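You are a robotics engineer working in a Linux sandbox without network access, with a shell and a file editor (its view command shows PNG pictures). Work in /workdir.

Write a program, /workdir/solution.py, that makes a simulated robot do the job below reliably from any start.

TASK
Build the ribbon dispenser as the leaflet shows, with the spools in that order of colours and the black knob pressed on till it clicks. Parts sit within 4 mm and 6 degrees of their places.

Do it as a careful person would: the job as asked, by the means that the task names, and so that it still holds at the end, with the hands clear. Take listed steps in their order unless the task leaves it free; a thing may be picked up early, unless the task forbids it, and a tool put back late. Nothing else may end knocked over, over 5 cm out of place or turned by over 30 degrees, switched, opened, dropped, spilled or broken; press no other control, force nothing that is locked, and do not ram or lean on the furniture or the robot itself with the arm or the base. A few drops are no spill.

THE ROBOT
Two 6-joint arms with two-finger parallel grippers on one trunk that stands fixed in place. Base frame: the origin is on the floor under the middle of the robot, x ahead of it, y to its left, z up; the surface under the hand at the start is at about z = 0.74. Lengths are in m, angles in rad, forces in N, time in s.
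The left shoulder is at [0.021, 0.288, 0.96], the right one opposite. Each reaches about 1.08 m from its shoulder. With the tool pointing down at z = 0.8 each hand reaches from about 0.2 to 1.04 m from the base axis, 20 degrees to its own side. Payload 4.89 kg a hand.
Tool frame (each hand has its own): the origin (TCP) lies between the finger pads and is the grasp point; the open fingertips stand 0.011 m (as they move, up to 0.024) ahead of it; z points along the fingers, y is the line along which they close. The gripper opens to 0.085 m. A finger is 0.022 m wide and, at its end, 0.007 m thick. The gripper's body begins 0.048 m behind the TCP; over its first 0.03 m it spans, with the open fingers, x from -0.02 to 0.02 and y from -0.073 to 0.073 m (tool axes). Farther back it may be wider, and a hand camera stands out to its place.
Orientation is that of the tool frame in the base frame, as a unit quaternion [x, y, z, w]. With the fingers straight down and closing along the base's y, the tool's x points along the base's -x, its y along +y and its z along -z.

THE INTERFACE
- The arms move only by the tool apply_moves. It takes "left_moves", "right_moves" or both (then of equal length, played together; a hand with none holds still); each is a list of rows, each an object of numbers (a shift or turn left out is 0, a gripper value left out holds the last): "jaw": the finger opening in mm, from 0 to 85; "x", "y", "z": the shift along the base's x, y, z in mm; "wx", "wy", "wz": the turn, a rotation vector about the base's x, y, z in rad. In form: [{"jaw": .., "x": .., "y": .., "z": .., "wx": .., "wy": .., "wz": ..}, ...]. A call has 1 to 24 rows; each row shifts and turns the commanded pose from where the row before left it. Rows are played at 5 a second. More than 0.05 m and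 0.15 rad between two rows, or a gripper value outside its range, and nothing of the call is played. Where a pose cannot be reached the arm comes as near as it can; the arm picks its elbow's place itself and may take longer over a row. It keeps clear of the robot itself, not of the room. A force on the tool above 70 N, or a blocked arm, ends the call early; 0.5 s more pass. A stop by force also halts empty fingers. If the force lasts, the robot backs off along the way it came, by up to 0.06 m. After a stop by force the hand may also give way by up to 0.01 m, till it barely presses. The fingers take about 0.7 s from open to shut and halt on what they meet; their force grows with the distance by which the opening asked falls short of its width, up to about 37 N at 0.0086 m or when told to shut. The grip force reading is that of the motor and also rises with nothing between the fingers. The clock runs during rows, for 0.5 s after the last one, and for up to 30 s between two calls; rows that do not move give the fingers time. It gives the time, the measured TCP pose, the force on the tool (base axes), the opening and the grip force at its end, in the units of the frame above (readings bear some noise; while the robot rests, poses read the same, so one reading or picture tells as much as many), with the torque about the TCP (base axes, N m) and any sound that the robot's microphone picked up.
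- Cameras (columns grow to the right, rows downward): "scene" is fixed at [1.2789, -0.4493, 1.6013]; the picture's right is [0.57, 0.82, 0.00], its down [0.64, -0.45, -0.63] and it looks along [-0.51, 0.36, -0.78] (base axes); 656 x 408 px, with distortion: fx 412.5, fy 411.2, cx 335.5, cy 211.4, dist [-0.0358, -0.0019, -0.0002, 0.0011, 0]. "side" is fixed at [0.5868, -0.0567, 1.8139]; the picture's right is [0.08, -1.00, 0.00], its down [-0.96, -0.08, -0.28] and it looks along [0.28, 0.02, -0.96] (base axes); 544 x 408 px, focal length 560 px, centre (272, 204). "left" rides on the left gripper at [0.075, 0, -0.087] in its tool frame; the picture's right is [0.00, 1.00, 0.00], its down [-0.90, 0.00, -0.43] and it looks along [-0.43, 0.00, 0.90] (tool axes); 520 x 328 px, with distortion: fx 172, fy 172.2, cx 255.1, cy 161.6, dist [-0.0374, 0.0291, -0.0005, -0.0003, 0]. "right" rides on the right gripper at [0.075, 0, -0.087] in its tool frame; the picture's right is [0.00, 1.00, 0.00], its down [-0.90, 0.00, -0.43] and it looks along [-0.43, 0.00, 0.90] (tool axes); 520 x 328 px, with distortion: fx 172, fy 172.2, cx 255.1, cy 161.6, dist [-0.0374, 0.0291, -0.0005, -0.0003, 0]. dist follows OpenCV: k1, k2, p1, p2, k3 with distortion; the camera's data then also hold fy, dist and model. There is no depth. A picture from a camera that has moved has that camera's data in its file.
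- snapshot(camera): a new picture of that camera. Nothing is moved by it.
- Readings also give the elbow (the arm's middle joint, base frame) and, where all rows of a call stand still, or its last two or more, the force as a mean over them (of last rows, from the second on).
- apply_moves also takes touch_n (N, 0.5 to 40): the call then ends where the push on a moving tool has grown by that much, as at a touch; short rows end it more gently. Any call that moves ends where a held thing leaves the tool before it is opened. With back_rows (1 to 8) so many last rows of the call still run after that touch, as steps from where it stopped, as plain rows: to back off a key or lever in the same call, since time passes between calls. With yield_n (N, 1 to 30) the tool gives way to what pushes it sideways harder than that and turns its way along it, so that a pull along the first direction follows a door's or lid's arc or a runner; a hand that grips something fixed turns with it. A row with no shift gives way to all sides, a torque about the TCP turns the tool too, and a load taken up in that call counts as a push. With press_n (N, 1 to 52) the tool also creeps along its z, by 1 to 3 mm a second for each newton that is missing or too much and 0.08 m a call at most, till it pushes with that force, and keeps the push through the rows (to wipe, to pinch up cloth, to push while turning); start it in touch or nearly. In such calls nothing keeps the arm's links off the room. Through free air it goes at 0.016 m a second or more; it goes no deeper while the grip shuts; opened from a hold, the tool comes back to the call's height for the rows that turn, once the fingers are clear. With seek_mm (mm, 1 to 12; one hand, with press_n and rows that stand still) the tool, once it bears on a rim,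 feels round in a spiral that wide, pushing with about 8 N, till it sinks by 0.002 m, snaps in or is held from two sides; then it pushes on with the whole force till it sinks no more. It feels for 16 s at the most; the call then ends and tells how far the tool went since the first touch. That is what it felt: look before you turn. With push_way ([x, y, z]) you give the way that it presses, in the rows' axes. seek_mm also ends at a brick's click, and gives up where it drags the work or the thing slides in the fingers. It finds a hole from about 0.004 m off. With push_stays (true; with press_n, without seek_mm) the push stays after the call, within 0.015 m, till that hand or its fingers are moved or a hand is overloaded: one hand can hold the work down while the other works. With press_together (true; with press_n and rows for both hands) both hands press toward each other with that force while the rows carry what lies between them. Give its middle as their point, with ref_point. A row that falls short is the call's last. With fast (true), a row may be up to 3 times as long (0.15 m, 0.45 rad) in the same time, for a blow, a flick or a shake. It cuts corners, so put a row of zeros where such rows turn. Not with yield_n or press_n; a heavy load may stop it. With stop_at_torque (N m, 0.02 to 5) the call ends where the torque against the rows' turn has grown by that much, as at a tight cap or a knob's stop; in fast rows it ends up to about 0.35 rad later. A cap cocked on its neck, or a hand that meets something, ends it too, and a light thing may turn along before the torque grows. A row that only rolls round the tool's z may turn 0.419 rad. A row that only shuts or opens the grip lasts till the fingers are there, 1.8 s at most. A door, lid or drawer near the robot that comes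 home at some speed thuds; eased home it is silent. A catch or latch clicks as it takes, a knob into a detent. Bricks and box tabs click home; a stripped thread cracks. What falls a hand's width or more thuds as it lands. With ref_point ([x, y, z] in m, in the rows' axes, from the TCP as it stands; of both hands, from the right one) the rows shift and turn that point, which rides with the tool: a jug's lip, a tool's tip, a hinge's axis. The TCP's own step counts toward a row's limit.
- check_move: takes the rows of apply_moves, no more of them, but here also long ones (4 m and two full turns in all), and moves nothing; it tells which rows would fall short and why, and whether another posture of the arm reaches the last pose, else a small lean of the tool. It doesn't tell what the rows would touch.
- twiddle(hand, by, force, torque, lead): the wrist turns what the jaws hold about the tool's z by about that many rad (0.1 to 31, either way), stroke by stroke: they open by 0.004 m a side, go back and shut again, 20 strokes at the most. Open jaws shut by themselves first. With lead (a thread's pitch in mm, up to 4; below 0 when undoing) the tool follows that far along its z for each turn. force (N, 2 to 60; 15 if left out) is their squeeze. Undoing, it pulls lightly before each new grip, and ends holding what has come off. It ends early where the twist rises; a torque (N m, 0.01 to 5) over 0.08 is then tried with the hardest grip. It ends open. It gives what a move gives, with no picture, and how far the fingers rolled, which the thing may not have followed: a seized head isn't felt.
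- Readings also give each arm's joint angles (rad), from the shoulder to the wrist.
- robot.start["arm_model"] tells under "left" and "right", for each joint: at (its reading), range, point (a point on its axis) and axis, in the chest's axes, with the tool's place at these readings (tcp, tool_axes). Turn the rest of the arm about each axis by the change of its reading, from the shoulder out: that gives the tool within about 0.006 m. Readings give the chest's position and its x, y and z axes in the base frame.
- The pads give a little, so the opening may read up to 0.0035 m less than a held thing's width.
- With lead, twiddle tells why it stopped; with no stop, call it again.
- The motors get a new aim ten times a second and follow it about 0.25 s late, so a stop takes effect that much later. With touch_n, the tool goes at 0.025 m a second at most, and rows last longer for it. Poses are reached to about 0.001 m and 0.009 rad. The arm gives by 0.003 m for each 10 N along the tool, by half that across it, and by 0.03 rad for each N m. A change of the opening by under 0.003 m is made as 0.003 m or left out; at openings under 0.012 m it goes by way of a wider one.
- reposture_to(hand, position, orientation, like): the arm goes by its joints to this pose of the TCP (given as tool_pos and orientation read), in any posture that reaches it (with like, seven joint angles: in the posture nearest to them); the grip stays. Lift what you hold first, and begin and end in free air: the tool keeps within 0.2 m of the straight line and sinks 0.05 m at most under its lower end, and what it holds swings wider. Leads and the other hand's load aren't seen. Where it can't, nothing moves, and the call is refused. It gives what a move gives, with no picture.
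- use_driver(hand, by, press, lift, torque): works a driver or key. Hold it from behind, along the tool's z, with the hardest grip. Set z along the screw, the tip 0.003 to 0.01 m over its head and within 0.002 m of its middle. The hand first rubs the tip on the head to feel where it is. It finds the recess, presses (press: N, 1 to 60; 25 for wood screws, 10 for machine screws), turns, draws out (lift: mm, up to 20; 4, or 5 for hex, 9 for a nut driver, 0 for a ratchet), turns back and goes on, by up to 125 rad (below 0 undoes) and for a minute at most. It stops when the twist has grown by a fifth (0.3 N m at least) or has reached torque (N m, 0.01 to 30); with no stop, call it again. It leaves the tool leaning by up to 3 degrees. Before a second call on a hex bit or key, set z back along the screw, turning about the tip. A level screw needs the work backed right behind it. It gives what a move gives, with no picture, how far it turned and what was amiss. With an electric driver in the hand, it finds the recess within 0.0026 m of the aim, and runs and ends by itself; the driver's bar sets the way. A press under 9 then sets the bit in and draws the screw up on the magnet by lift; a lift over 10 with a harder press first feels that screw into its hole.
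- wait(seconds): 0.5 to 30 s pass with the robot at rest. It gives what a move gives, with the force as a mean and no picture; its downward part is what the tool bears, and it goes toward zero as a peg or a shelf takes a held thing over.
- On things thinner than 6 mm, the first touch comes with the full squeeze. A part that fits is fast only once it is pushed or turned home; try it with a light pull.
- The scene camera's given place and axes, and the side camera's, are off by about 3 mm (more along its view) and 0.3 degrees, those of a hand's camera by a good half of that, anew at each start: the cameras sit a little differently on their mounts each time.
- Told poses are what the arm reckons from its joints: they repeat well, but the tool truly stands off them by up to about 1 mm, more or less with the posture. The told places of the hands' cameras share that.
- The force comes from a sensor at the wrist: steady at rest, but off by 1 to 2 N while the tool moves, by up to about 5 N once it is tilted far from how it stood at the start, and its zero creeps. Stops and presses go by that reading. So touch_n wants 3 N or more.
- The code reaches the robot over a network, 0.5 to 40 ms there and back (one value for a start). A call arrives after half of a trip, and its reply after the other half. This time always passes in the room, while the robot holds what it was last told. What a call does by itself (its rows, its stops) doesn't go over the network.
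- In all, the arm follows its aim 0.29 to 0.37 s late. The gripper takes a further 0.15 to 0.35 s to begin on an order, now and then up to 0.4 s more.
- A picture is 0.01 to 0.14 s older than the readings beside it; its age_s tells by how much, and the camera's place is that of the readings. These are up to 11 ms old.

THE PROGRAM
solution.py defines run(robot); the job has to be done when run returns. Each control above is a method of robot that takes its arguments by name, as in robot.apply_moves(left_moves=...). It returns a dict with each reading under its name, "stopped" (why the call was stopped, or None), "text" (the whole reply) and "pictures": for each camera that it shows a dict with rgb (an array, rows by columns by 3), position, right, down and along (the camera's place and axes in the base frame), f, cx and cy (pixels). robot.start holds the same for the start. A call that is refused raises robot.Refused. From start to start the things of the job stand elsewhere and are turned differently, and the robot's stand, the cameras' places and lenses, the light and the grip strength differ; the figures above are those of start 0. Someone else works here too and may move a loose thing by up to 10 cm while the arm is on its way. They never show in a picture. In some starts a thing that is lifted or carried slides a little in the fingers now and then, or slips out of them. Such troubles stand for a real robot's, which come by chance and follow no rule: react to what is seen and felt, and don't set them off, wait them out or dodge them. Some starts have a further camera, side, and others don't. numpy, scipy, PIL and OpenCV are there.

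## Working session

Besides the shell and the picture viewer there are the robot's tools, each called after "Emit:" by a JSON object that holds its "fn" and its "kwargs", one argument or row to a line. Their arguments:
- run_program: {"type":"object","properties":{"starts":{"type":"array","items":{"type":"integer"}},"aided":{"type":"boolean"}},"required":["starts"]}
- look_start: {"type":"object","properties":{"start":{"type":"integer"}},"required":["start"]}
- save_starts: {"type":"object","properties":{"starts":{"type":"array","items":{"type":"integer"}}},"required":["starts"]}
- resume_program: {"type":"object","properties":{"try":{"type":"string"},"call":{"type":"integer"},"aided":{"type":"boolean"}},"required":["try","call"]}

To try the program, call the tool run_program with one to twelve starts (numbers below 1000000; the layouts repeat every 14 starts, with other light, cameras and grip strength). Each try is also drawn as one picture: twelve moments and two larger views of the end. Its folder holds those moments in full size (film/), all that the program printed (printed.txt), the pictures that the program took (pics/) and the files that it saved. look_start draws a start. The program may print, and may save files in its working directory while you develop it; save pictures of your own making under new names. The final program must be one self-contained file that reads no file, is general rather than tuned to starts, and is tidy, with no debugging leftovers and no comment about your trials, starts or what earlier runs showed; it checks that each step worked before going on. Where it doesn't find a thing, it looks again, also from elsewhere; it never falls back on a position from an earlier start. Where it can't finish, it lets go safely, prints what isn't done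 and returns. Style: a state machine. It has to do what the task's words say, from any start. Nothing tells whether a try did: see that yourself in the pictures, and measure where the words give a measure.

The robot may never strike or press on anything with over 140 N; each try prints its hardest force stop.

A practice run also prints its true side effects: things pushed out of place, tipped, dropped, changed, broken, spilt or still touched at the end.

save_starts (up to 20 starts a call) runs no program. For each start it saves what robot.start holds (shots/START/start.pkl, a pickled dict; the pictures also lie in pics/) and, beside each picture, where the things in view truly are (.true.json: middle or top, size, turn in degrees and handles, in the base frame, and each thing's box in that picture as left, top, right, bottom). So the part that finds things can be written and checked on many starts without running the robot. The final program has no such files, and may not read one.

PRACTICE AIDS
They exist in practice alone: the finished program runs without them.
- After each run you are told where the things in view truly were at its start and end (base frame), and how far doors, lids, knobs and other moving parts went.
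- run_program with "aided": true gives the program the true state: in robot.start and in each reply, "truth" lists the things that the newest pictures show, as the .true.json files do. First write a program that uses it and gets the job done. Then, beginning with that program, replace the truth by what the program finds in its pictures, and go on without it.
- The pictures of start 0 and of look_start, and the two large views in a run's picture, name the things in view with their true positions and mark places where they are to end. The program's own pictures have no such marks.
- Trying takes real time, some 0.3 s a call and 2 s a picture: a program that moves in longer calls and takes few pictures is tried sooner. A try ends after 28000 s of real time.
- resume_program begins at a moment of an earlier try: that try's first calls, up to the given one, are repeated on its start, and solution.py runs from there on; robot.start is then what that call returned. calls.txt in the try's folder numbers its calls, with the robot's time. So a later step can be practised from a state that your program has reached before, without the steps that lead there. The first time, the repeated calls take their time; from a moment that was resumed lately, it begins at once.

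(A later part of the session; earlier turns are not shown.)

```bash
cd /workdir/dev; cat p3_vision.py p4_hand.py
```

```text
# ---------------------------------------------------------------- pictures and edge fitting

class View:
    """A picture with its camera. A hand camera's place is corrected by the mount found for it."""

    def __init__(self, picture, mount=None, blockers=()):
        self.rgb = np.ascontiguousarray(picture["rgb"])
        self.told = pose(np.asarray(picture["position"]) * 1e3, Rotation.from_matrix(
            np.stack([picture["right"], picture["down"], picture["along"]], 1)).as_matrix())
        self.focal = np.array([picture["f"], picture.get("fy", picture["f"])])
        self.centre = np.array([picture["cx"], picture["cy"]])
        self.dist = np.array(picture.get("dist", np.zeros(5)), float)
        self.mount = np.eye(4) if mount is None else mount
        self.blockers = list(blockers)
        self.tone = cv2.GaussianBlur(self.rgb.astype(np.float32), (0, 0), 0.6)

    @property
    def camera(self):
        return self.told @ self.mount

    def pixels(self, points):
        """Where points of the base frame show; far outside the picture if they are behind the camera."""
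        local = carry(inv(self.camera), points)
        depth = np.maximum(local[..., 2], 1e-3)
        x, y = np.clip(local[..., 0] / depth, -4, 4), np.clip(local[..., 1] / depth, -4, 4)
        k1, k2, p1, p2, k3 = self.dist
        r2 = np.minimum(x * x + y * y, 4.0)
        bend = 1 + r2 * (k1 + r2 * (k2 + r2 * k3))
        flat = np.stack([x * bend + 2 * p1 * x * y + p2 * (r2 + 2 * x * x),
                         y * bend + 2 * p2 * x * y + p1 * (r2 + 2 * y * y)], -1)
        return np.where(local[..., 2:] > 5, flat * self.focal + self.centre, -1e4)

    def inside(self, pixels, margin=3):
        return ((pixels > margin) & (pixels < np.array(self.rgb.shape[1::-1]) - 1 - margin)).all(-1)

    def sample(self, image, pixels):
        pixels = pixels.astype(np.float32)
        return cv2.remap(image, pixels[..., 0], pixels[..., 1], cv2.INTER_LINEAR, borderMode=cv2.BORDER_REPLICATE)

    def shows(self, points, grow=4):
        """Which of the points are in the picture and not behind a gripper."""
        return self.inside(self.pixels(points)) & ~self.hidden(points, grow=grow)

    def at(self, image, points):
        return self.sample(image, self.pixels(points)[None])[0]

    def under(self, image, points):
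        """The pixels nearest to where the points show."""
        column, row = np.clip(self.pixels(points), 0, np.array(self.rgb.shape[1::-1]) - 1).round().astype(int).T
        return image[row, column]

    @cached_property
    def colour(self):
        """Per pixel the logarithms of red / green, blue / green and brightness, relative to the table top."""
        grid = np.array(list(product(range(660, 960, 10), range(-500, 500, 10), (TABLE,))))
        grid = grid[self.shows(grid)]
        seen = 4 + (self.at(self.tone, grid) if len(grid) > 40 else self.tone[::8, ::8].reshape(-1, 3))
        seen = seen[seen.mean(1) >= np.median(seen.mean(1))]
        vivid = seen.max(1) / seen.min(1)
        log = np.log((self.tone + 4) / np.median(seen[vivid <= np.median(vivid)], 0)).astype(np.float32)
        return np.dstack([log[..., 0] - log[..., 1], log[..., 2] - log[..., 1], log.mean(2)])

    @cached_property
    def clear(self):
        """1 for the pixels that no gripper covers."""
        rows, columns = np.mgrid[0:self.rgb.shape[0]:4, 0:self.rgb.shape[1]:4]
        lens = np.array([[self.focal[0], 0, self.centre[0]], [0, self.focal[1], self.centre[1]], [0, 0, 1]])
        flat = cv2.undistortPoints(np.dstack([columns, rows]).reshape(-1, 1, 2) + 1.5, lens, self.dist)[:, 0]
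        covered = self.hidden(carry(self.camera, 600 * np.c_[flat, np.ones(len(flat))]), grow=3).reshape(rows.shape)
        clear = cv2.resize((~covered).astype(np.float32), self.rgb.shape[1::-1], interpolation=cv2.INTER_NEAREST)
        return np.pad(clear[2:-2, 2:-2], 2)

    @cached_property
    def edges(self):
        """For eight directions, how much each pixel speaks for or against an edge that runs that way."""
        smooth = cv2.GaussianBlur(self.colour, (0, 0), 0.7) * np.float32([1.2, 1.2, 1])
        dx, dy = (cv2.Sobel(smooth, cv2.CV_32F, k, 1 - k) / 8 for k in (1, 0))
        xx, yy, xy = (dx * dx).sum(2), (dy * dy).sum(2), (dx * dy).sum(2)
        power, across = np.hypot(xx - yy, 2 * xy), np.arctan2(2 * xy, xx - yy) / 2
        strength = power / (power + 0.03 ** 2)
        maps = np.array([cv2.GaussianBlur(cv2.dilate(strength * np.sin(across - np.float32(k * np.pi / 8)) ** 8,
                                                     np.ones((3, 3))), (0, 0), 0.7) for k in range(8)])
        return (maps - cv2.blur(maps.mean(0), (15, 15)) - 0.15) * self.clear

    def hidden(self, points, others=(), grow=1.5):
        eye = self.camera[:3, 3]
        out = np.zeros(len(points), bool)
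        for shape, T in list(self.blockers) + list(others):
            back = inv(T)
            out |= shape.hides(carry(back, eye), carry(back, points), grow)
        return out

    def visible_edges(self, shape, T, others=()):
        """The shape's edge points (and their directions) that nothing hides, in its own frame."""
        eye = carry(inv(T), self.camera[:3, 3])
        points, ways = shape.outline(eye)
        keep = self.inside(self.pixels(carry(T, points))) & ~shape.hides(eye, points, -0.4)
        points, ways = points[keep], ways[keep]
        keep = ~self.hidden(carry(T, points)) & ~self.hidden(carry(T, points), others, 0.3)
        return points[keep], ways[keep]

    def match(self, points, ways, reach):
        """For each edge point: the image normal, the way to the best edge along it, and that edge's strength."""
        at = self.pixels(points)
        along = self.pixels(points + 0.5 * ways) - at
        along /= np.maximum(np.linalg.norm(along, axis=1, keepdims=True), 1e-6)
        normal = along[:, ::-1] * [1, -1]
        steps = np.arange(-reach - 1.5, reach + 1.51, 0.5)
        line = at[:, None] + steps[:, None] * normal[:, None]
        profile = sum(self.sample(self.tone, line + k * along[:, None]) for k in (-1, 0, 1)) / 3
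        slope = profile[:, 3:] - profile[:, :-3]
        grey = slope.mean(2, keepdims=True)
        strength = np.sqrt((grey[..., 0] ** 2 + 1.5 * ((slope - grey) ** 2).sum(2)))
        offsets = (steps[3:] + steps[:-3])[1:-1] / 2
        before, here, after = strength[:, :-2], strength[:, 1:-1], strength[:, 2:]
        contrast = here / ((profile[:, 3:] + profile[:, :-3]).mean(2)[:, 1:-1] / 2 + 25)
        merit = np.where((here >= before) & (here > after),
                         np.minimum(contrast, 0.25) * np.exp(-0.5 * (offsets / reach) ** 2), 0)
        row, best = np.arange(len(at)), merit.argmax(1)
        b, h, a = before[row, best], here[row, best], after[row, best]
        fine = 0.25 * (b - a) / np.minimum(b - 2 * h + a, -1e-6)
        return normal, offsets[best] + fine.clip(-0.3, 0.3), (merit[row, best] > 0) * contrast[row, best]


class Fit:
    """A shape's pose fitted to the edges in some views; with free_mount also the mount of their camera.

    slack is how far (mm, rad; along `axes` and about them at `pivot`) the pose may lie from the guess. share is
    the part of the edges that match, and weakest the same for those that fix the least supported direction."""

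    def __init__(self, shape, guess, views, slack, reaches=(5, 3, 2, 1.5), others=(), axes=np.eye(3),
                 pivot=None, free_mount=False):
        self.pose = guess.copy()
        pivot = guess[:3, 3] if pivot is None else pivot
        hinge = carry(inv(guess), pivot)
        spin = np.kron(np.eye(2), axes)
        prior = np.zeros((12, 12))
        prior[:6, :6] = spin @ np.diag(1 / np.square(slack)) @ spin.T
        prior[6:, 6:] = np.diag(1 / np.square([2, 2, 2, .004, .004, .004]))
        size = 12 if free_mount else 6
        for reach in reaches:
            edges = [view.visible_edges(shape, self.pose, others) for view in views]
            for _ in range(3):
                about, mount = carry(self.pose, hinge), views[0].mount
                rows, misses, weights = self._terms(views, edges, reach, about)
                off = np.r_[about - pivot, turn_of(self.pose @ inv(guess)),
                            mount[:3, 3], turn_of(mount)]
                normal = ((rows.T * weights) @ rows + prior)[:size, :size]
                step = np.linalg.solve(normal, ((rows.T * weights) @ misses - prior @ off)[:size])
                self.pose = pose(about + step[:3], turn(step[3:6])) @ shifted(self.pose, -about)
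                if free_mount:
                    mount[:] = mount @ pose(step[6:9], turn(step[9:]))
        rows, misses, _ = self._terms(views, edges, 2, pivot)
        good, pulls = (np.abs(misses) < 0.8) & (self.strength > 0.045), rows[:, :3]
        self.count, self.tried = int(good.sum()), len(good)
        self.share = self.count / max(self.tried, 1)
        self.last_share = good[-len(edges[-1][0]):].mean() if len(edges[-1][0]) > 40 else self.share
        self.weakest = eigvalsh(pulls[good].T @ pulls[good] + self.share * np.eye(3), pulls.T @ pulls + np.eye(3))[0]

    def _terms(self, views, edges, reach, about):
        rows, misses, strengths = [np.zeros((0, 12))], [np.zeros(0)], [np.zeros(0)]
        for view, (points, ways) in zip(views, edges):
            if len(points):
                points, ways = carry(self.pose, points), ways @ self.pose[:3, :3].T
                normal, miss, strength = view.match(points, ways, reach)
                at = view.pixels(points)
                pull = np.stack([((view.pixels(points + 0.1 * e) - at) * normal).sum(1) * 10 for e in (X, Y, Z)], 1)
                local, lens = pull @ view.camera[:3, :3], carry(inv(view.camera), points)
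                rows.append(np.hstack([pull, np.cross(points - about, pull),
                                       -local, -np.cross(lens, local)]))
                misses.append(miss)
                strengths.append(strength)
        misses, self.strength = np.concatenate(misses), np.concatenate(strengths)
        trust = np.clip((self.strength - 0.025) / 0.12, 0, 1)
        return np.vstack(rows), misses, trust / (1 + (misses / (0.3 * reach)) ** 2)
# ---------------------------------------------------------------- the arms

class Trouble(Exception):
    """A step did not come off; the state machine looks again and retries."""


class Hand:
    """One arm: its readings, its kinematics and its moves."""

    def __init__(self, rig, name):
        self.rig, self.name = rig, name
        start = rig.reading
        model, real = start["arm_model"][name], [0, 1, 3, 4, 5, 6]
        chest = pose(np.array(start["chest position"]) * 1e3, np.array(start["chest axes"]).T)
        self.rest = np.array(model["at"])[real]
        self.limits = np.array(model["range"])[real]
        self.pivots = carry(chest, np.array(model["point"])[real] * 1e3)
        self.axes = np.array([unit(chest[:3, :3] @ a) for a in np.array(model["axis"])[real]])
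        tool_axes = Rotation.from_matrix(np.array(model["tool_axes"]).T).as_matrix()
        self.rest_tool = chest @ pose(np.array(model["tcp"]) * 1e3, tool_axes)
        self.side = np.sign(self.pivots[0, 1])
        self.mount = np.eye(4)
        self.aim = self.tool
        self.pressed = False      # after a press the aim lies somewhat off the tool, till it moves freely again
        self.held = self.grip = self.other = None
        self.wall = -np.inf       # the y that no part of the arm may pass

    @property
    def tool(self):
        reading = self.rig.reading
        return pose(np.array(reading[self.name + "_tool_pos"]) * 1e3,
                    Rotation.from_quat(reading[self.name + "_orientation"]).as_matrix())

    @property
    def width(self):
        return self.rig.reading[self.name + "_grip_width"] * 1e3

    @property
    def force(self):
        return np.array(self.rig.reading[self.name + "_contact_force"])

    def outward(self, point):
        """The level direction from the shoulder to the point."""
        return heading(bearing(point - self.pivots[0]))

    def forward(self, joints):
        """The tool's pose, and each joint's point and axis, at these angles."""
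        T, points, axes = np.eye(4), [], []
        for point, axis, angle in zip(self.pivots, self.axes, joints - self.rest):
            points.append(carry(T, point))
            axes.append(T[:3, :3] @ axis)
            R = turn(axis * angle)
            T = T @ pose(point - R @ point, R)
        return T @ self.rest_tool, np.array(points), np.array(axes)

    def solve(self, goal):
        """Joint angles for the pose in the arm's usual posture, and whether they reach it."""
        joints = self.rest.copy()
        for _ in range(40):
            T, points, axes = self.forward(joints)
            miss = np.r_[(goal[:3, 3] - T[:3, 3]) / 300, turn_of(goal @ inv(T))]
            if np.abs(miss).max() < 1e-4:
                break
            roll = miss[3:] @ axes[5]
            if abs(roll) > 0.5:
                joints[5] += roll
                continue
            J = np.hstack([np.cross(axes, T[:3, 3] - points) / 300, axes]).T
            step = J.T @ np.linalg.solve(J @ J.T + 1e-4 * np.eye(6), miss)
            joints += step * min(1, 0.4 / np.abs(step).max())
            joints[2], joints[4] = max(joints[2], 0.05), np.clip(joints[4], 0.05, 3.0)
        joints[5] = wrap(joints[5])
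        return joints, np.abs(miss).max() < 1e-3

    def reaches(self, *goals):
        for goal in goals:
            joints, solved = self.solve(goal)
            inside = (joints > self.limits[:, 0] + 0.15).all() and (joints < self.limits[:, 1] - 0.15).all()
            clear = min(self.forward(joints)[1][2:, 1].min() - 55, carry(goal, gripper_cloud(85))[:, 1].min()) > self.wall
            if not (solved and inside and clear and joints[2] > 0.3 and 0.25 < joints[4] < 2.8):
                return False
        return True

    def play(self, rows, **options):
        """Plays rows, and tells why they were stopped, if they were."""
        self.rig.call("apply_moves", **{self.name + "_moves": rows}, **options)
        stopped = self.rig.reading["stopped"]
        if "out of reach" in self.rig.reading["text"]:
            stopped = "out of reach"
        if self.held and self.width < 5:
            stopped = "the %s has slipped out" % self.held.name
        if stopped or "press_n" in options:
            self.aim, self.pressed = self.tool, not stopped
            return stopped
        for row in rows:
            shift, spin = ([row.get(k, 0.0) for k in keys] for keys in ("xyz", ("wx", "wy", "wz")))
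            self.aim = pose(self.aim[:3, 3] + shift, turn(spin) @ self.aim[:3, :3])
        return None

    def rows_to(self, goal, step):
        """A straight line for the tool; its turn follows the joints, so that the wrist stays in its range."""
        first, last = self.solve(self.aim)[0], self.solve(goal)[0]
        by_joints = gap(self.aim, goal)[1] > 0.5 or abs(last[5] - first[5]) > 1
        spin = turn_of(goal @ inv(self.aim))
        count = max(1, int(np.ceil(max(gap(self.aim, goal)[0] / step, np.linalg.norm(spin) / 0.14))))
        while True:
            shares = np.arange(1, count) / count
            between = [self.forward(first + s * (last - first))[0][:3, :3] if by_joints
                       else turn(s * spin) @ self.aim[:3, :3] for s in shares]
            chain = [self.aim[:3, :3]] + between + [goal[:3, :3]]
            spins = [turn_of(b @ a.T) for a, b in zip(chain, chain[1:])]
            if max(map(np.linalg.norm, spins)) < 0.145:
                break
            count += 1
            if count > 90:
                raise Trouble("no way for the %s hand to turn" % self.name)
        shift = (goal[:3, 3] - self.aim[:3, 3]) / count
        return [dict(zip(("x", "y", "z", "wx", "wy", "wz"), map(float, np.r_[shift, w]))) for w in spins]

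    def go(self, *goals, step=40, jaw=None, touch=None):
        """Moves through the poses. With touch (N) it tells whether something stopped it; else a stop is trouble."""
        rows, start = [], self.aim
        try:
            for goal in goals:
                rows += self.rows_to(goal, step)
                self.aim = goal
        finally:
            self.aim = start
        if jaw is not None:
            rows[0]["jaw"] = float(jaw)
        for first in range(0, len(rows), 24):
            stopped = self.play(rows[first:first + 24], **({"touch_n": touch} if touch else {}))
            if stopped and touch and "as much as was asked" in stopped:
                return True
            if stopped:
                raise Trouble("%s hand: %s" % (self.name, stopped))
        if self.pressed and np.linalg.norm(self.force) < 3:
            self.aim, self.pressed = self.tool, False
        return False

    def settle(self, goal, point=(0, 0, 0), axes=(1, 1, 1), within=0.3):
        """Trims a move in free air until, along these axes, this point of the tool is where the goal has it."""
        for _ in range(6):
            miss = (carry(goal, point) - carry(self.tool, point)) * axes
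            note("   settle", miss)
            if np.linalg.norm(miss) < within:
                break
            self.go(shifted(self.aim, 0.6 * miss))

    def jaw(self, width):
        self.play([{"jaw": float(width)}])
```

```bash
cd /workdir/dev; cat p5_find.py p6_scene.py
```

```text
# ---------------------------------------------------------------- finding things

SIGHT_RANGE = 480.0       # farther than this a hand camera shows too little


def looks_like(kind, colour):
    """Which of the colours (as in View.colour) a thing of this kind can have."""
    red, blue, light = np.moveaxis(colour, -1, 0)
    vivid, hue = np.hypot(red, blue), np.degrees(np.arctan2(-blue, red))
    if kind == "table":
        return (vivid < 0.11) & (light > -0.42)
    if kind == "knob":
        return (vivid < 0.22) & (light < -0.3)
    if kind == "spool":
        return (vivid > 0.27) & ((hue < 25) | (hue > 71))
    if kind in ("leaflet", "vivid"):
        return vivid > 0.17
    return (vivid > 0.16) & (hue > 28) & (hue < (100 if kind == "bar" else 78))


def stances(kind, shape, anyhow):
    """The poses, over the origin, in which a thing may lie: as it rests on a flat top, or else leaning anyhow."""
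    def slopes(*degrees):
        return [turn(Y * rad(angle)) @ Z for angle in degrees]
    ups, step, supports = {
        "base": ([Z], 3, (0,)),
        "leaflet": ([Z], 2, (0,)),
        "cheek": ([Z, X, -X, Y, -Y, -Z], 6, (0, BOARD)),
        "spool": (slopes(0, 12, 90), 15, (0, BOARD)),
        "knob": (slopes(0, 20, 90, 180), 20, (0, BOARD)),
        "spindle": (slopes(89), 3, (0, BOARD + 1)),
        "bar": (slopes(90), 3, (0, BOARD, 11))}[kind]
    if anyhow and kind not in ("base", "leaflet"):
        ups, step, supports = {
            "cheek": (spread_directions(110), 12, (0, BOARD, 20)),
            "spool": (slopes(*range(0, 91, 15)), 15, (0, 6, 13, 21, 29, 38, 47, 56, 66)),
            "knob": (slopes(*range(0, 181, 30)), 30, (0, 6, 13, 20, 28)),
            "spindle": (slopes(*range(62, 120, 4)), 4, (0, BOARD, 20, 60)),
            "bar": (slopes(*range(62, 91, 4)), 4, (0, BOARD, 20, 35, 55, 72))}[kind]
    poses = []
    for up in ups:
        upright = frame_zy(up, Y if abs(up[1]) < 0.9 else Z).T
        symmetric = kind in ("spool", "knob") and abs(up[2]) > 0.999
        for yaw in (0,) if symmetric else range(-130, -49, step) if kind == "leaflet" else range(0, 360, step):
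            T = pose(axes=turn(Z * rad(yaw)) @ upright)
            T = shifted(T, -carry(T, shape.marks.mean(0)) * [1, 1, 0] - shape.lowest(T) * Z)
            poses += [shifted(T, (TABLE + support) * Z) for support in supports]
    return np.array(poses)


def likely_places(kind, poses, shape, views, others):
    """The places over which, at the height of some pose, most of the views show the kind's colour."""
    step = 3 if kind in ("knob", "spindle", "bar") else 4
    nearest, farthest = (900, 1300) if kind == "leaflet" else (table_front(views) + 50 * (kind == "base"), 1150)
    places = np.array(list(product(range(nearest, farthest, step), range(-680, 600, step), (0,))), float)
    span, least = {"spool": (46, 0.3), "base": (30, 0.6), "leaflet": (30, 0.3)}.get(kind, (8, 0.7))
    masks = [cv2.blur(looks_like("vivid" if kind == "base" else kind, view.colour).astype(np.float32),
                      (int(span * view.focal[0] / (view.camera[2, 3] - TABLE)) | 1,) * 2) for view in views]
    likely = np.zeros(len(places), bool)
    for height in 8 * np.unique(((poses[:, 2, :3] @ shape.marks.mean(0) + poses[:, 2, 3]) / 8).round()):
        points, votes = places + height * Z, np.zeros((3, len(places)))
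        for view, mask in zip(views, masks):
            looks = view.under(view.clear, points) * (np.linalg.norm(points - view.camera[:3, 3], axis=1) < SIGHT_RANGE)
            vote = looks * np.stack([view.under(mask, points) > least, looks, looks])
            tinted = np.flatnonzero(vote[0])
            vote[:2, tinted[view.hidden(points[tinted], others, 0)]] = 0
            votes += vote
        likely |= (votes[0] > 0.6 * votes[1]) & (votes[2] > (kind != "leaflet"))
    return places[likely]


def guesses(kind, shape, views, poses, patches):
    """Tries all poses at all spots of the patches, and yields those that the nearest views favour most."""
    evidence = {view: np.concatenate([view.edges, np.float32([(3 * looks_like(kind, view.colour) - 2.4) * view.clear])]).ravel()
                for view in views}
    found, told = [], []
    for spots in patches:
        nearest = sorted(views, key=lambda view: np.linalg.norm(view.camera[:3, 3] - spots[0] - TABLE * Z))[:4]
        for batch in np.array_split(poses, 1 + len(poses) // 400):
            scores = sum(template_scores(shape, batch, spots, view, evidence[view]) for view in nearest)
            for k in np.argsort(-scores.max(0))[:12]:
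                found.append((scores[:, k].max(), shifted(batch[k], spots[scores[:, k].argmax()])))
    for score, T in sorted(found, key=lambda entry: -entry[0]):
        if score > 0 and not any(alike(kind, T, other) for other in told):
            told.append(T)
            yield T


def alike(kind, A, B):
    along = A[:3, 2] @ B[:3, 2]
    turned = (gap(A, B)[1] > 0.45 if kind in ("base", "cheek", "leaflet")
              else (abs(along) if kind in ("spool", "bar") else along) < 0.9)
    return gap(A, B)[0] < (25 if kind in ("spindle", "bar", "base", "leaflet") else 10) and not turned


def template_scores(shape, poses, spots, view, maps):
    """What one view says for each of the poses, shifted to each of the spots (which lie close together)."""
    middle, eye = spots.mean(0), view.camera[:3, 3]
    axes, origins = poses[:, :3, :3], poses[:, :3, 3] + middle
    if not view.inside(view.pixels(origins[:1] + axes[0] @ shape.marks.mean(0)), -30)[0]:
        return np.zeros((len(spots), len(poses)), np.float32)
    aspect = (np.einsum("nij,ni->nj", axes, eye - origins) @ SIGHTS.T).argmax(1)
    points, ways = (local[aspect] @ axes.swapaxes(1, 2) for local in shape.aspects)
    points = np.hstack([points, shape.marks @ axes.swapaxes(1, 2)]) + origins[:, None]
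    at = view.pixels(points)
    along = view.pixels(points[:, :ways.shape[1]] + ways) - at[:, :ways.shape[1]]
    layer = np.full(at.shape[:2], 8, np.int32)
    layer[:, :ways.shape[1]] = (np.arctan2(along[..., 1], along[..., 0]) * 8 / np.pi).round() % 8
    linear = np.float32([at + 0.5, view.pixels(points + X) - at, view.pixels(points + Y) - at]).reshape(3, -1, 2)
    offsets = np.float32(np.c_[np.ones(len(spots)), (spots - middle)[:, :2]])
    height, width = view.rgb.shape[:2]
    column, row = (np.clip(offsets @ linear[..., k], 0, size - 1).astype(np.int32) for k, size in enumerate((width, height)))
    scores = maps.take((layer.ravel() * height + row) * width + column).reshape(len(spots), *layer.shape).sum(2)
    return scores * min(1, 330 / np.linalg.norm(eye - origins[0])) ** 2


def colours_at(points, views, others=()):
    """The colours that the views show at these points."""
    return np.vstack([view.at(view.colour, points)[view.shows(points) & ~view.hidden(points, others)] for view in views])


def tint(kind, colours):
    """About what share of the colours suit the kind."""
    return (looks_like(kind, colours).sum() + 2) / (len(colours) + 2)


class Sighting(Fit):
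    """A fit of a thing of some kind near a guess, judged also by its colour."""

    def __init__(self, kind, shape, guess, views, others, reaches=(3, 2, 1.5)):
        views = [view for view in views if gap(view.camera, guess)[0] < SIGHT_RANGE + shape.radius] or views
        slack = (5, 5, 1, .004, .004, .06) if kind in ("base", "leaflet") else (5, 5, 3, .1, .1, .1)
        super().__init__(shape, guess, views, slack, reaches, others)
        colours = colours_at(carry(self.pose, shape.marks), views, others)
        fitting = looks_like(kind, colours)
        self.colour = np.median(colours[fitting, :2], 0) if fitting.any() else None
        self.tint = tint(kind, colours)
        self.merit = (self.count - 0.4 * self.tried) * self.tint
        share, weakest = (0.4, 0.22) if kind == "leaflet" else (0.5, 0.3)
        self.sound = self.count > 50 and self.share > share and self.weakest > weakest and self.tint > 0.5
        self.sure = self.sound and self.share > 0.75 and self.weakest > 0.4


def search(kind, shape, views, others, count, around=None):
    """So many sightings of things of this kind apart from the known others: lying as usual, anywhere in the
    views, or leaning anyhow, around the places of the first few of some sightings."""
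    poses = stances(kind, shape, around is not None)
    if around is None:
        places = likely_places(kind, poses, shape, views, others)
        patches = [places[(places // 40 == tile).all(1)] for tile in np.unique(places // 40, axis=0)]
    else:
        offsets, patches = np.array([(x, y, 0) for x, y in product(range(-24, 25, 4), repeat=2) if np.hypot(x, y) < 25]), []
        for sighting in around:
            middle = carry(sighting.pose, shape.marks.mean(0)) * [1, 1, 0]
            if sighting.tint > 0.4 and len(patches) < 3 and all(np.linalg.norm(p.mean(0) - middle) > 25 for p in patches):
                patches.append(middle + offsets)
    free = (T for T in guesses(kind, shape, views, poses, patches) if not overlaps(shape, T, others))
    return [Sighting(kind, shape, T, views, others) for T in islice(free, count)]


def distinct(shape, sightings, others):
    """The sound sightings that claim no space of a surer one or of a known thing."""
    chosen = []
    for sighting in sorted(sightings, key=lambda sighting: -sighting.merit):
        if sighting.sound and not overlaps(shape, sighting.pose, others + [(shape, s.pose) for s in chosen]):
            chosen.append(sighting)
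    return chosen


def overlaps(shape, T, others):
    points = carry(T, shape.marks)
    return any(other.distance(carry(inv(at), points)) < -1 for other, at in others
               if gap(T, at)[0] < shape.radius + other.radius)


def table_front(views):
    """The x up to which the views show the wooden floor instead of the table."""
    def floor_at(x):
        colours = colours_at(np.array([(x, y, TABLE) for y in range(-500, 500, 10)]), views)
        return len(colours) > 20 and looks_like("floor", colours).mean() > 0.6
    return max(filter(floor_at, range(570, 660, 6)), default=570)


def table_end(view):
    """The y at which the table ends at the wall on the right: the top brightens there, and the floor begins."""
    ys, evidence = np.arange(-800, -480, 2), 0
    for xs, z, aside, channel in ((range(650, 800, 6), TABLE, 0, 2), (range(150, 380, 10), 0, -7, 0)):
        lines = [np.array([(x, y + aside, z) for x in xs], float) for y in ys]
        profile = np.array([np.median(view.at(view.colour, line)[view.shows(line), channel])
                            if view.shows(line).sum() > 2 else np.nan for line in lines])
        evidence = evidence + np.nan_to_num(profile[6:] - profile[:-6]).clip(0, 0.25)
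    return float(ys[3 + evidence.argmax()])
# ---------------------------------------------------------------- what is known of the table

class Part:
    """A thing on the table."""

    def __init__(self, name, kind, shape, grasps=(), seat=None):
        self.name, self.kind, self.shape, self.grasps = name, kind, shape, grasps
        self.round = kind in ("spool", "spindle", "knob", "bar")
        self.seat = seat          # its place in the base's frame
        self.pose = None          # None while it is lost
        self.last_pose = None
        self.colour = None
        self.fitted = False
        self.misses = []          # tool poses with which it could not be taken
        self.times_laid = 0       # how often it was laid down for a better grasp


class Scene:
    CELL, CORNER = 4, np.array([560, -660, TABLE])

    def __init__(self, hands):
        self.hands = hands
        self.base = Part("base", "base", base_shape(), base_grasps())
        self.leaflet = Part("leaflet", "leaflet", leaflet_shape())
        cheek, spool = (cheek_shape(), cheek_grasps()), (spool_shape(), spool_grasps())
        self.cheeks = [Part(name + " cheek", "cheek", *cheek, pose(MORTISE * [side, 1, 1]))
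                       for name, side in (("left", -1), ("right", 1))]
        self.spools = [Part("spool %d" % (k + 1), "spool", *spool, pose(AXLE + (k - 2) * PITCH * X, ALONG_AXLE))
                       for k in range(5)]
        self.spindle = Part("spindle", "spindle", spindle_shape(), spindle_grasps(), pose(AXLE, ALONG_AXLE))
        self.knob = Part("knob", "knob", knob_shape(), knob_grasps(), pose(AXLE - 87.5 * X, frame_zy(-X, Y)))
        self.bar = Part("guide bar", "bar", bar_shape(), bar_grasps(), pose(NOTCH, ALONG_AXLE))
        self.parts = self.cheeks + self.spools + [self.spindle, self.knob, self.bar]
        self.things = [self.base, self.leaflet] + self.parts
        self.clicked = False
        self.free = None

    def others(self, *but):
        """Shapes and poses of all known things but these."""
        for part in self.parts:
            if part.fitted:
                part.pose = None if self.base.pose is None else self.base.pose @ part.seat
        for hand in self.hands:
            if hand.held:
                hand.held.pose = hand.tool @ hand.grip
        return [(thing.shape, thing.pose) for thing in self.things if thing.pose is not None and thing not in but]

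    def to_do(self):
        return [part for part in self.parts if not part.fitted]

    def fitted(self):
        return [part for part in self.parts if part.fitted]

    def assembly(self):
        return self.others(self.leaflet, *self.to_do())

    def model(self, thing):
        """The shape to look for, and the other things; the base goes with its cheeks and spools."""
        members = tuple(p for p in self.cheeks + self.spools if p.fitted) if thing is self.base else ()
        return joined(thing, members), self.others(thing, *members)

    def off_seat(self, part):
        """The part's shift from its seat in the base's frame, and its turn from it."""
        T = inv(self.base.pose) @ part.pose
        along = T[:3, 2] @ part.seat[:3, 2]
        along = abs(along) if part.kind in ("spool", "bar") else along
        return (T - part.seat)[:3, 3], np.arccos(np.clip(along, -1, 1)) if part.round else gap(T, part.seat)[1]

    def threaded(self, part):
        """Whether the spindle is part way through the cheeks, or the knob on its tip."""
        shift, angle = self.off_seat(part)
        length = {"spindle": 172, "knob": 16}.get(part.kind, 0)
        return abs(shift[0]) < length and np.hypot(*shift[1:]) < 3 + 0.1 * abs(shift[0]) and angle < 0.3

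    def place(self, thing, T):
        """Notes where a thing was seen, or that it is lost, and whether it sits in its seat."""
        if thing.pose is not None:
            thing.last_pose = thing.pose
        thing.pose, thing.fitted = T, False
        if T is not None and thing.seat is not None and self.base.pose is not None:
            shift, angle = self.off_seat(thing)
            thing.fitted = np.linalg.norm(shift) < 4 and angle < rad(6) and (thing is not self.knob or self.clicked)

    def captive(self, part):
        """Whether the spindle, or the knob on it, locks the part in its seat."""
        return part.fitted and part is not self.bar and (self.clicked or (self.spindle.fitted and part is not self.spindle))

    # ------------------------------------------------------------ reading the views

    def confirm(self, things, views):
        """Measures those of the things anew that two views show; one that is gone counts as lost."""
        sightings = {}
        for thing in things:
            shape, others = self.model(thing)
            guess = thing.last_pose if thing.pose is None else thing.pose
            if guess is None or self.captive(thing) or (thing.pose is None and overlaps(shape, guess, others)):
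                continue
            middle = carry(guess, shape.marks.mean(0))
            close = [view for view in views if np.linalg.norm(middle - view.camera[:3, 3]) < 0.85 * SIGHT_RANGE
                     and len(view.visible_edges(shape, guess, others)[0]) > 40]
            if len(close) > 1:
                seen = sightings[thing] = Sighting(thing.kind, shape, guess, close, others, (4, 3, 2, 1.5))
                note("confirm " + thing.name, seen, close[-1], guess)
                self.place(thing, seen.pose if seen.sound else None)
        return sightings

    def find(self, things, views, closely=False):
        """Confirms the things and searches for the lost ones; closely, also for those whose fit leaves doubt."""
        confirmed = self.confirm(things, views)
        for kind in ("base", "leaflet", "spool", "cheek", "spindle", "bar", "knob"):
            doubtful = [thing for thing, seen in confirmed.items()
                        if closely and thing.kind == kind and not thing.fitted and (kind == "knob" or not seen.sure)]
            for thing in doubtful:
                self.place(thing, None)
            lost = [thing for thing in things if thing.kind == kind and thing.pose is None and not thing.fitted]
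            if not lost or (kind != "base" and self.base.pose is None):
                continue
            shape, others = self.model(lost[0])
            sightings = [confirmed[thing] for thing in doubtful if confirmed[thing].sound]
            sightings += search(kind, shape, views, others, 6 + 4 * len(lost))
            good = [seen for seen in distinct(shape, sightings, others) if seen.sure or not closely]
            if len(good) < len(lost) and kind not in ("base", "leaflet"):
                sightings += search(kind, shape, views, others, 14, [seen for seen in sightings if seen not in good])
            sightings = distinct(shape, sightings, others)
            for sighting in sightings[:len(lost) + 1]:
                note("  found " + kind, sighting, views[-1])
            for thing, seen in self.match_spools(lost, sightings) if kind == "spool" else zip(lost, sightings):
                self.place(thing, seen.pose)

    def spool_of(self, colour):
        return min(self.spools, key=lambda spool: np.linalg.norm(spool.colour - colour))

    def match_spools(self, lost, sightings):
        """Pairs lost spools with sightings by colour; a full set also teaches how the real colours look."""
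        sightings = [sighting for sighting in sightings if sighting.colour is not None]
        if len(lost) == 5 and len(sightings) >= 5:
            unlike = np.array([[np.linalg.norm(spool.colour - s.colour) for s in sightings[:5]] for spool in lost])
            order = linear_sum_assignment(unlike)[1]
            note("colours", order, unlike[range(5), order] * 100)
            if unlike[range(5), order].max() < 0.6:
                for spool, k in zip(lost, order):
                    spool.colour = sightings[k].colour
        pairs = {self.spool_of(sighting.colour): sighting for sighting in reversed(sightings)}
        return [(spool, pairs[spool]) for spool in lost if spool in pairs]

    def read_order(self, views):
        """Takes the spools' colours, left to right, from the leaflet's picture of the dispenser from above."""
        bands = [colours_at(carry(self.leaflet.pose, [on_leaflet(152 + 12.2 * k + right, 75 + up)
                                                      for right in (-2, 0, 2) for up in (-6, 0, 6)]), views)
                 for k in range(-2, 3)]
        if min(map(len, bands)) < 5:
            raise Trouble("the leaflet's colours are out of sight")
        colours = [np.median(band[:, :2], 0) for band in bands]
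        note("bands", *[c * 100 for c in colours])
        if min(np.linalg.norm(a - b) for a, b in combinations(colours + [np.zeros(2)], 2)) < 0.15:
            raise Trouble("the leaflet's colours cannot be told apart")
        for spool, colour in zip(self.spools, colours):
            spool.colour = colour

    def chart(self, views):
        """Maps how far each spot is from anything but bare table top and the base."""
        spots = self.CORNER + self.CELL * np.array(list(product(range(150), range(300), (0,))))
        bare = np.zeros(len(spots), bool)
        for view in views:
            shown = np.flatnonzero(looks_like("table", view.under(view.colour, spots)) * view.under(view.clear, spots))
            bare[shown[~view.hidden(spots[shown], self.others(self.base), 0)]] = True
        bare |= (np.abs(carry(inv(self.base.pose), spots)[:, :2]) < PLATE[:2] + 8).all(1)
        bare = cv2.medianBlur(bare.reshape(150, 300).astype(np.uint8), 3)
        self.free = self.CELL * cv2.distanceTransform(np.pad(bare[1:-1, 1:-1], 1), cv2.DIST_L2, 5)

    def clearance(self, points):
        cells = ((points - self.CORNER)[:, :2] / self.CELL).round().astype(int)
        return self.free[tuple(np.clip(cells, 0, np.array(self.free.shape) - 1).T)].min()

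    def fit_base(self, view, slack):
        """The base's pose by this view, or None if too little of it is in sight."""
        (shape, others), best = self.model(self.base), None
        for slide in (0, 6, -6, 12, -12):
            fit = Fit(shape, self.base.pose @ pose(slide * X), [view], slack, others=others)
            if not best or fit.weakest > best.weakest + 0.05:
                best = fit
            if best.tried < 150 or best.weakest > 0.6:
                break
        note("base", best, view, self.base.pose)
        return best.pose if best.tried >= 150 and best.weakest > 0.4 else None

    def align(self, own, helper):
        """Measures the base in a picture from each hand, and makes the helper's agree with the other."""
        seen = self.fit_base(own, (4, 4, 1, .003, .003, .03))
        if seen is None:
            seen = self.fit_base(helper, (4, 4, 0.05, .001, .001, .03))
            if seen is None:
                raise Trouble("the base is not where it was")
            if np.less(gap(seen, self.base.pose), (2, 0.01)).all():
                seen = self.base.pose
        self.base.pose = seen
        again = self.fit_base(helper, (2, 2, 1.5, .003, .003, .005))
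        if again is not None:
            helper.told = seen @ inv(again) @ helper.told
        return [own, helper]

    def track_held(self, hand, views):
        """Measures how the part sits between the pads; it may have slid or swung there."""
        part, pivot, best = hand.held, (tip_ahead(hand.width) - 9) * Z, None
        for slide, swing in ((0, 0), (5 * Z, 0), (10 * Z, 0), (0, .2), (0, -.2), (6 * Z, .2), (6 * Z, -.2),
                             (7 * X, 0), (-7 * X, 0)):
            guess = hand.tool @ pose(pivot + slide, turn(Y * swing)) @ pose(-pivot) @ hand.grip
            fit = Fit(part.shape, guess, views, (4, 0.5, 4, .015, .1, .03), others=self.others(part),
                      axes=hand.tool[:3, :3], pivot=carry(hand.tool, pivot))
            fit.tint = tint(part.kind, colours_at(carry(fit.pose, part.shape.marks), views, self.others(part)))
            fit.merit = fit.share + fit.weakest + fit.tint
            if not best or fit.merit > best.merit + 0.08:
                best = fit
            if best.weakest > 0.7:
                break
        note("held " + part.name, best, views[-1], hand.tool @ hand.grip)
        if best.share < 0.45:
            raise Trouble("the %s is not in the hand as it was taken" % part.name)
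        hand.grip = inv(hand.tool) @ best.pose


@lru_cache(None)
def joined(thing, members):
    if not members:
        return thing.shape
    shape = Shape(thing.shape.marks)
    for member, T in [(thing, np.eye(4))] + [(part, part.seat) for part in members]:
        shape.add(member.shape, T)
    return shape
```

```bash
cd /workdir/dev; cat p7_plan.py
```

```text
# ---------------------------------------------------------------- planning

def leaned(azimuth, lean):
    """Tool axes with the camera looking toward the azimuth, and the fingers leaned that way (degrees)."""
    return turn(Z * rad(azimuth)) @ turn(-Y * rad(lean)) @ DOWN


def look_pose(target, distance, azimuth, lean, high=12):
    """The tool's pose that shows the target this far off and so many degrees above the picture's middle."""
    axes, slant = leaned(azimuth, lean), rad(25.5 - high)
    sight = axes @ [-np.sin(slant), 0, np.cos(slant)]
    return pose(target - distance * sight - axes @ [75, 0, -87], axes)


def hover(tool):
    return shifted(backed(tool, 40), 40 * Z)


def distance_to(obstacles, points):
    least = 99
    for shape, T in obstacles:
        near = points[np.linalg.norm(points - T[:3, 3], axis=1) < shape.radius + 35]
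        if len(near):
            least = min(least, shape.distance(carry(inv(T), near)))
    return least


def room(tool, width, obstacles):
    """The least distance from the gripper to the obstacles."""
    return distance_to(obstacles, carry(tool, gripper_cloud(round(width))))


def lowest(tool, width):
    return (gripper_cloud(round(width)) @ tool[2, :3]).min() + tool[2, 3]


class Planner:
    def __init__(self, scene):
        self.scene, self.base = scene, scene.base
        self.left, self.right = scene.hands

    # ------------------------------------------------------------ where to look from, and how to get about

    def look_poses(self, hand, target, wanted):
        """Tool poses that show the target, as near as can be to these azimuths (off the arm's) and leans."""
        outward, obstacles, poses = np.degrees(bearing(hand.outward(target))), self.scene.others(), []
        for azimuth, lean in wanted:
            for share, more, distance in ((1, 0, 190), (1, 12, 200), (.7, 18, 220), (.5, 24, 260), (.4, 28, 310)):
                tool = look_pose(target, distance, outward + share * azimuth, min(lean + more, 48))
                if hand.reaches(tool) and room(tool, 85, obstacles) > 18:
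                    poses.append(tool)
                    break
        return poses

    def watch_pose(self, hand, point, azimuth, busy):
        """A pose from which to see this point of the base's frame, clear of the other hand in the busy poses."""
        azimuth = np.degrees(bearing(self.base.pose[:3, 1])) - hand.side * azimuth
        obstacles = [(gripper_shape(round(hand.other.width) + 10), T) for T in busy]
        for distance, lean, swing in ((240, 30, 0), (245, 38, 0), (260, 44, 0), (260, 44, -15), (260, 44, 15), (300, 48, 0)):
            tool = look_pose(carry(self.base.pose, point), distance, azimuth + swing, lean, 3)
            if hand.reaches(tool) and room(tool, 85, obstacles) > 28 and room(tool, 85, self.scene.others()) > 15:
                return tool
        raise Trouble("the %s hand has no place to watch from" % hand.name)

    def way_out(self, hand, T, height):
        """Poses that lead from this one up to the height, and away from the leaflet."""
        way, leaflet = [T], self.scene.leaflet.pose
        if T[2, 3] < TABLE + height - 5:
            ups = [shifted(T, (TABLE + height - T[2, 3]) * Z - inward * hand.outward(T[:3, 3])) for inward in (0, 15, 30, 50)]
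            way.append(next((up for up in ups if hand.reaches(up)), ups[-1]))
        if leaflet is not None:
            _, depth, up = carry(inv(leaflet), way[-1][:3, 3])
            too_near = depth + 145 - up * np.tan(rad(30))
            if too_near > 5:
                way.append(shifted(way[-1], -too_near * leaflet[:3, 1]))
        return way[1:]

    # ------------------------------------------------------------ the base

    def base_is_set(self):
        x, y, _ = self.base.pose[:3, 3]
        return 740 < x < 815 and -118 < y < 58 and angle_between(self.base.pose[:3, 0], -Y) < rad(8)

    def base_path(self):
        """Slide, turn and slide again, well clear of all else, till the base lies squarely before both hands."""
        start = self.base.pose
        swing = wrap(-np.pi / 2 - bearing(start[:3, 0]))
        rim = PLATE * [(a, b, 0) for a, b in product(np.linspace(-1, 1, 11), repeat=2) if 1 in (abs(a), abs(b))]

        def at(place, share):
            return pose((*place, start[2, 3]), turn(Z * swing * share) @ start[:3, :3])

        def crowding(poses, wanted=22):
            return sum(max(0, wanted - self.scene.clearance(carry(T, rim))) ** 2 for T in poses)

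        def slide(a, b, share):
            return crowding(at(place, share) for place in np.linspace(a, b, 6)) + 0.2 * np.linalg.norm(np.subtract(a, b))

        goals = {goal: 0.3 * crowding([at(goal, 1)], 50) + 3 * (goal[0] - 765) + 0.01 * (goal[1] + 30) ** 2
                 for goal in product((765, 790), range(-100, 41, 10))}
        pivots = {pivot: slide(start[:2, 3], pivot, 0) + crowding(at(pivot, share) for share in np.linspace(0, 1, 12))
                  for pivot in product(range(765, 900, 25), range(-130, 60, 20))}
        pivot, goal = min(product(pivots, goals), key=lambda p: pivots[p[0]] + goals[p[1]] + slide(*p, 1))
        note("base path", pivot, goal, "%.0f %.0f %.0f" % (pivots[pivot], goals[goal], slide(pivot, goal, 1)))
        return [at(pivot, share) for share in np.linspace(0, 1, 4)] + [at(goal, 1)]

    def base_routes(self, path):
        def is_open(hand, grasp):
            tools = [T @ grasp.tools[0] for T in [self.base.pose] + path]
            return hand.reaches(*tools) and np.abs(np.diff([hand.solve(T)[0][5] for T in tools])).max() < 2
        return [("slide", 0, is_open)]

    # ------------------------------------------------------------ seats

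    def seats(self, part, grip):
        """Tool poses that put the part, held like this, in its place."""
        seat = self.base.pose @ part.seat
        if not part.round:
            return [seat @ inv(grip)]
        up = Z - 0.33 * (part.kind == "bar") * self.base.pose[:3, 1]
        return [pose(seat[:3, 3], frame_zy(seat[:3, 2], up)) @ inv(pose(grip[:3, 3], frame_zy(flip * grip[:3, 2], -Z)))
                for flip in ((1, -1) if part.kind in ("spool", "bar") else (1,))]

    def way_in(self, part):
        """The shift from the part's seat to where it starts toward it."""
        along = self.base.pose[:3, 0]
        return {"cheek": 30 * Z, "spool": 60 * Z, "bar": 36 * Z, "spindle": 180 * along, "knob": -26 * along}[part.kind]

    def seat_for(self, hand, part, grip, width, margin, like=None):
        """The tool's pose at the seat, if the hand can fit the part with this grip, and turned like a given pose."""
        short = LAST_PUSH * (part.kind == "spindle") * self.base.pose[:3, 0]
        if {"spindle": self.right, "knob": self.left}.get(part.kind, hand) is hand:
            for tool in sorted(self.seats(part, grip), key=lambda T: T[1, 0] * -hand.side):
                if (lean_of(tool) < (70 if part.kind == "knob" else 38) + 8 * (margin < 0)
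                        and (like is None or gap(tool, like)[1] < 0.4)
                        and lowest(tool, width) > TABLE + 11 + margin
                        and room(shifted(tool, short), width + 5, self.scene.assembly()) > margin
                        and hand.reaches(tool, shifted(tool, self.way_in(part)), shifted(tool, 90 * Z))):
                    return tool
        return None

    def seat(self, hand, like=None):
        for margin in (1, 0, -1):
            tool = self.seat_for(hand, hand.held, hand.grip, hand.width, margin, like)
            if tool is not None:
                return tool
        raise Trouble("the %s sits badly in the hand" % hand.held.name)

    def fitting_grasps(self, hand, part):
        return [grasp for grasp in part.grasps
                if self.seat_for(hand, part, inv(grasp.tools[0]), grasp.width, 1.2) is not None]

    # ------------------------------------------------------------ changing the grasp

    def handover(self, giver, tool, width, grasps):
        """For a part held with this tool pose: the other hand's grasp and tool pose, and where the two meet."""
        holding = [(gripper_shape(round(width)), tool)]
        for grasp in sorted(grasps, key=lambda grasp: grasp.cost):
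            for taking in grasp.tools:
                crosswise = abs(taking[:3, 2] @ tool[:3, 2]) < 0.25 and abs(taking[:3, 1] @ tool[:3, 1]) < 0.13
                if (crosswise and all(room(backed(taking, by), opening, holding) > 3 for by, opening in
                                      ((0, grasp.width), (0, grasp.opening), (25, grasp.opening)))
                        and all(room(backed(tool, by), width + 12, [(gripper_shape(round(grasp.width)), taking)]) > 3
                                for by in (0, 20))):
                    meeting = self.meeting(giver, tool, taking)
                    if meeting is not None:
                        return grasp, taking, meeting
        return None

    def meeting(self, giver, giving, taking):
        """The part's pose beside the base in which both hands reach it, each leaning toward the other."""
        middle = carry(self.base.pose, (-150 * giver.side, 10, 0)) * [1, 1, 0] + (TABLE + 95) * Z
        local = frame_zy(giving[:3, 2] + taking[:3, 2], giving[:3, 2] - taking[:3, 2])
        for azimuth, lean in product((0, 20, -20), (10, 0, -10)):
            toward = heading(rad(azimuth - 90 * giver.side))
            T = pose(middle, turn(np.cross(toward, Z) * rad(lean)) @ frame_zy(-Z, toward) @ local.T)
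            if all(hand.reaches(T @ tool, backed(T @ tool, 60)) and lowest(T @ tool, 60) > TABLE + 60
                   for hand, tool in ((giver, giving), (giver.other, taking))):
                return T
        return None

    def spare_spots(self, part):
        """Free spots of the table that both hands reach, those behind the base first."""
        spots = sorted(product(range(-175, 176, 25), range(-138, 170, 25)), key=lambda s: np.hypot(s[0], s[1] - 112))
        spots, obstacles = carry(self.base.pose, [(*spot, -PLATE[2]) for spot in spots]), self.scene.others(part)
        return [spot for spot in spots
                if self.scene.clearance(spot[None]) > 32 and distance_to(obstacles, spot[None] + 5 * Z) > 48][:8]

    def rest_pose(self, hand, part, tool, width, manner):
        """A pose on the bare table in which the hand can leave the part: on a "face", on its "side" or "anyhow"."""
        up, obstacles = -tool[:3, 2], self.scene.others(part)
        tops = {"face": {"cheek": (Z, X, -X), "spool": (Z, -Z), "knob": (Z,)}.get(part.kind, ()),
                "side": [up * [1, 1, 0]] * part.round, "anyhow": [up]}[manner]
        for top in tops:
            if np.linalg.norm(top) < 0.1 or angle_between(top, up) > rad(52):
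                continue
            for spot, azimuth in product(self.spare_spots(part), rad([0, 30, -30, 60, -60, 90, -90, 180])):
                ahead = heading(bearing(hand.outward(spot)) + azimuth)
                T = pose(spot, frame_zy(Z, np.cross(Z, ahead)) @ frame_zy(top, tool[:3, 1]).T)
                T = shifted(T, (TABLE - part.shape.lowest(T)) * Z)
                marks = carry(T, part.shape.marks)
                if ((manner == "anyhow" or lowest(T @ tool, width) > TABLE + 1)
                        and min(self.scene.clearance(marks), distance_to(obstacles, marks)) > 16
                        and room(T @ tool, width + 14, obstacles) > 6 and hand.reaches(T @ tool, hover(T @ tool))):
                    return T
        return None

    # ------------------------------------------------------------ choosing a grasp

    def routes(self, part):
        """The ways from a grasp to the part's seat, each with its cost and a test of whether it is open."""
        fitting = {hand: self.fitting_grasps(hand, part) for hand in (self.left, self.right)}
        routes = [("fit", 0, lambda hand, grasp: grasp in fitting[hand])]
        if part.kind in ("cheek", "spool"):
            routes.append(("hand over", 40, lambda hand, grasp: self.handover(
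                hand, grasp.tools[0], grasp.width, fitting[hand.other])))
        for cost, manner in ((70, "face"), (95, "side")):
            routes.append(("lay down", cost + 25 * part.times_laid, lambda hand, grasp, manner=manner: self.rest_pose(
                hand, part, grasp.tools[0], grasp.width, manner) is not None))
        return [(name, cost, lru_cache(None)(test)) for name, cost, test in routes]

    def choose(self, part, routes):
        """The cheapest route, hand, grasp and tool pose (in the part's frame) to take the part where it lies."""
        if part.round:
            up = Z if abs(part.pose[2, 2]) < 0.997 else X
            part.pose = pose(part.pose[:3, 3], frame_zy(part.pose[:3, 2], up))
        options = []
        for hand, grasp in product((self.right, self.left), part.grasps):
            outward, far = hand.outward(part.pose[:3, 3]), np.linalg.norm((part.pose[:3, 3] - hand.pivots[0])[:2])
            for tool in grasp.tools:
                T = part.pose @ tool
                if lean_of(T) < 52 and far < 1100:
                    cost = grasp.cost + 0.7 * lean_of(T) + 3 * (1 + T[:3, 0] @ outward) + far / 40
                    cost += 25 * sum(np.less(gap(T, miss), (12, 0.4)).all() for miss in part.misses)
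                    options += [(cost + extra, route, is_open, hand, grasp, tool) for route, extra, is_open in routes]
        obstacles, best = self.scene.others(part), None
        for cost, route, is_open, hand, grasp, tool in sorted(options, key=lambda option: option[0]):
            if best and cost > best[0]:
                break
            T = part.pose @ tool
            floor = min(lowest(T, grasp.width), lowest(T, grasp.opening)) - TABLE
            cost += 10 * (floor < 7)
            if floor < 0.8 or (best and cost > best[0]) or not is_open(hand, grasp):
                continue
            if hand.reaches(shifted(T, 6 * hand.outward(T[:3, 3])), hover(T)):
                clear = min(room(at, grasp.opening, obstacles) for at in (T, backed(T, 15), backed(T, 32), hover(T)))
                cost += 8 * max(0, 5 - clear)
                if clear > 0.8 and (not best or cost < best[0]):
                    best = cost, route, hand, grasp, tool
        if not best:
            raise Trouble("no way to take the " + part.name)
        note("choose", best[1], best[2].name, "cost %.0f" % best[0])
        return best[1:]
```

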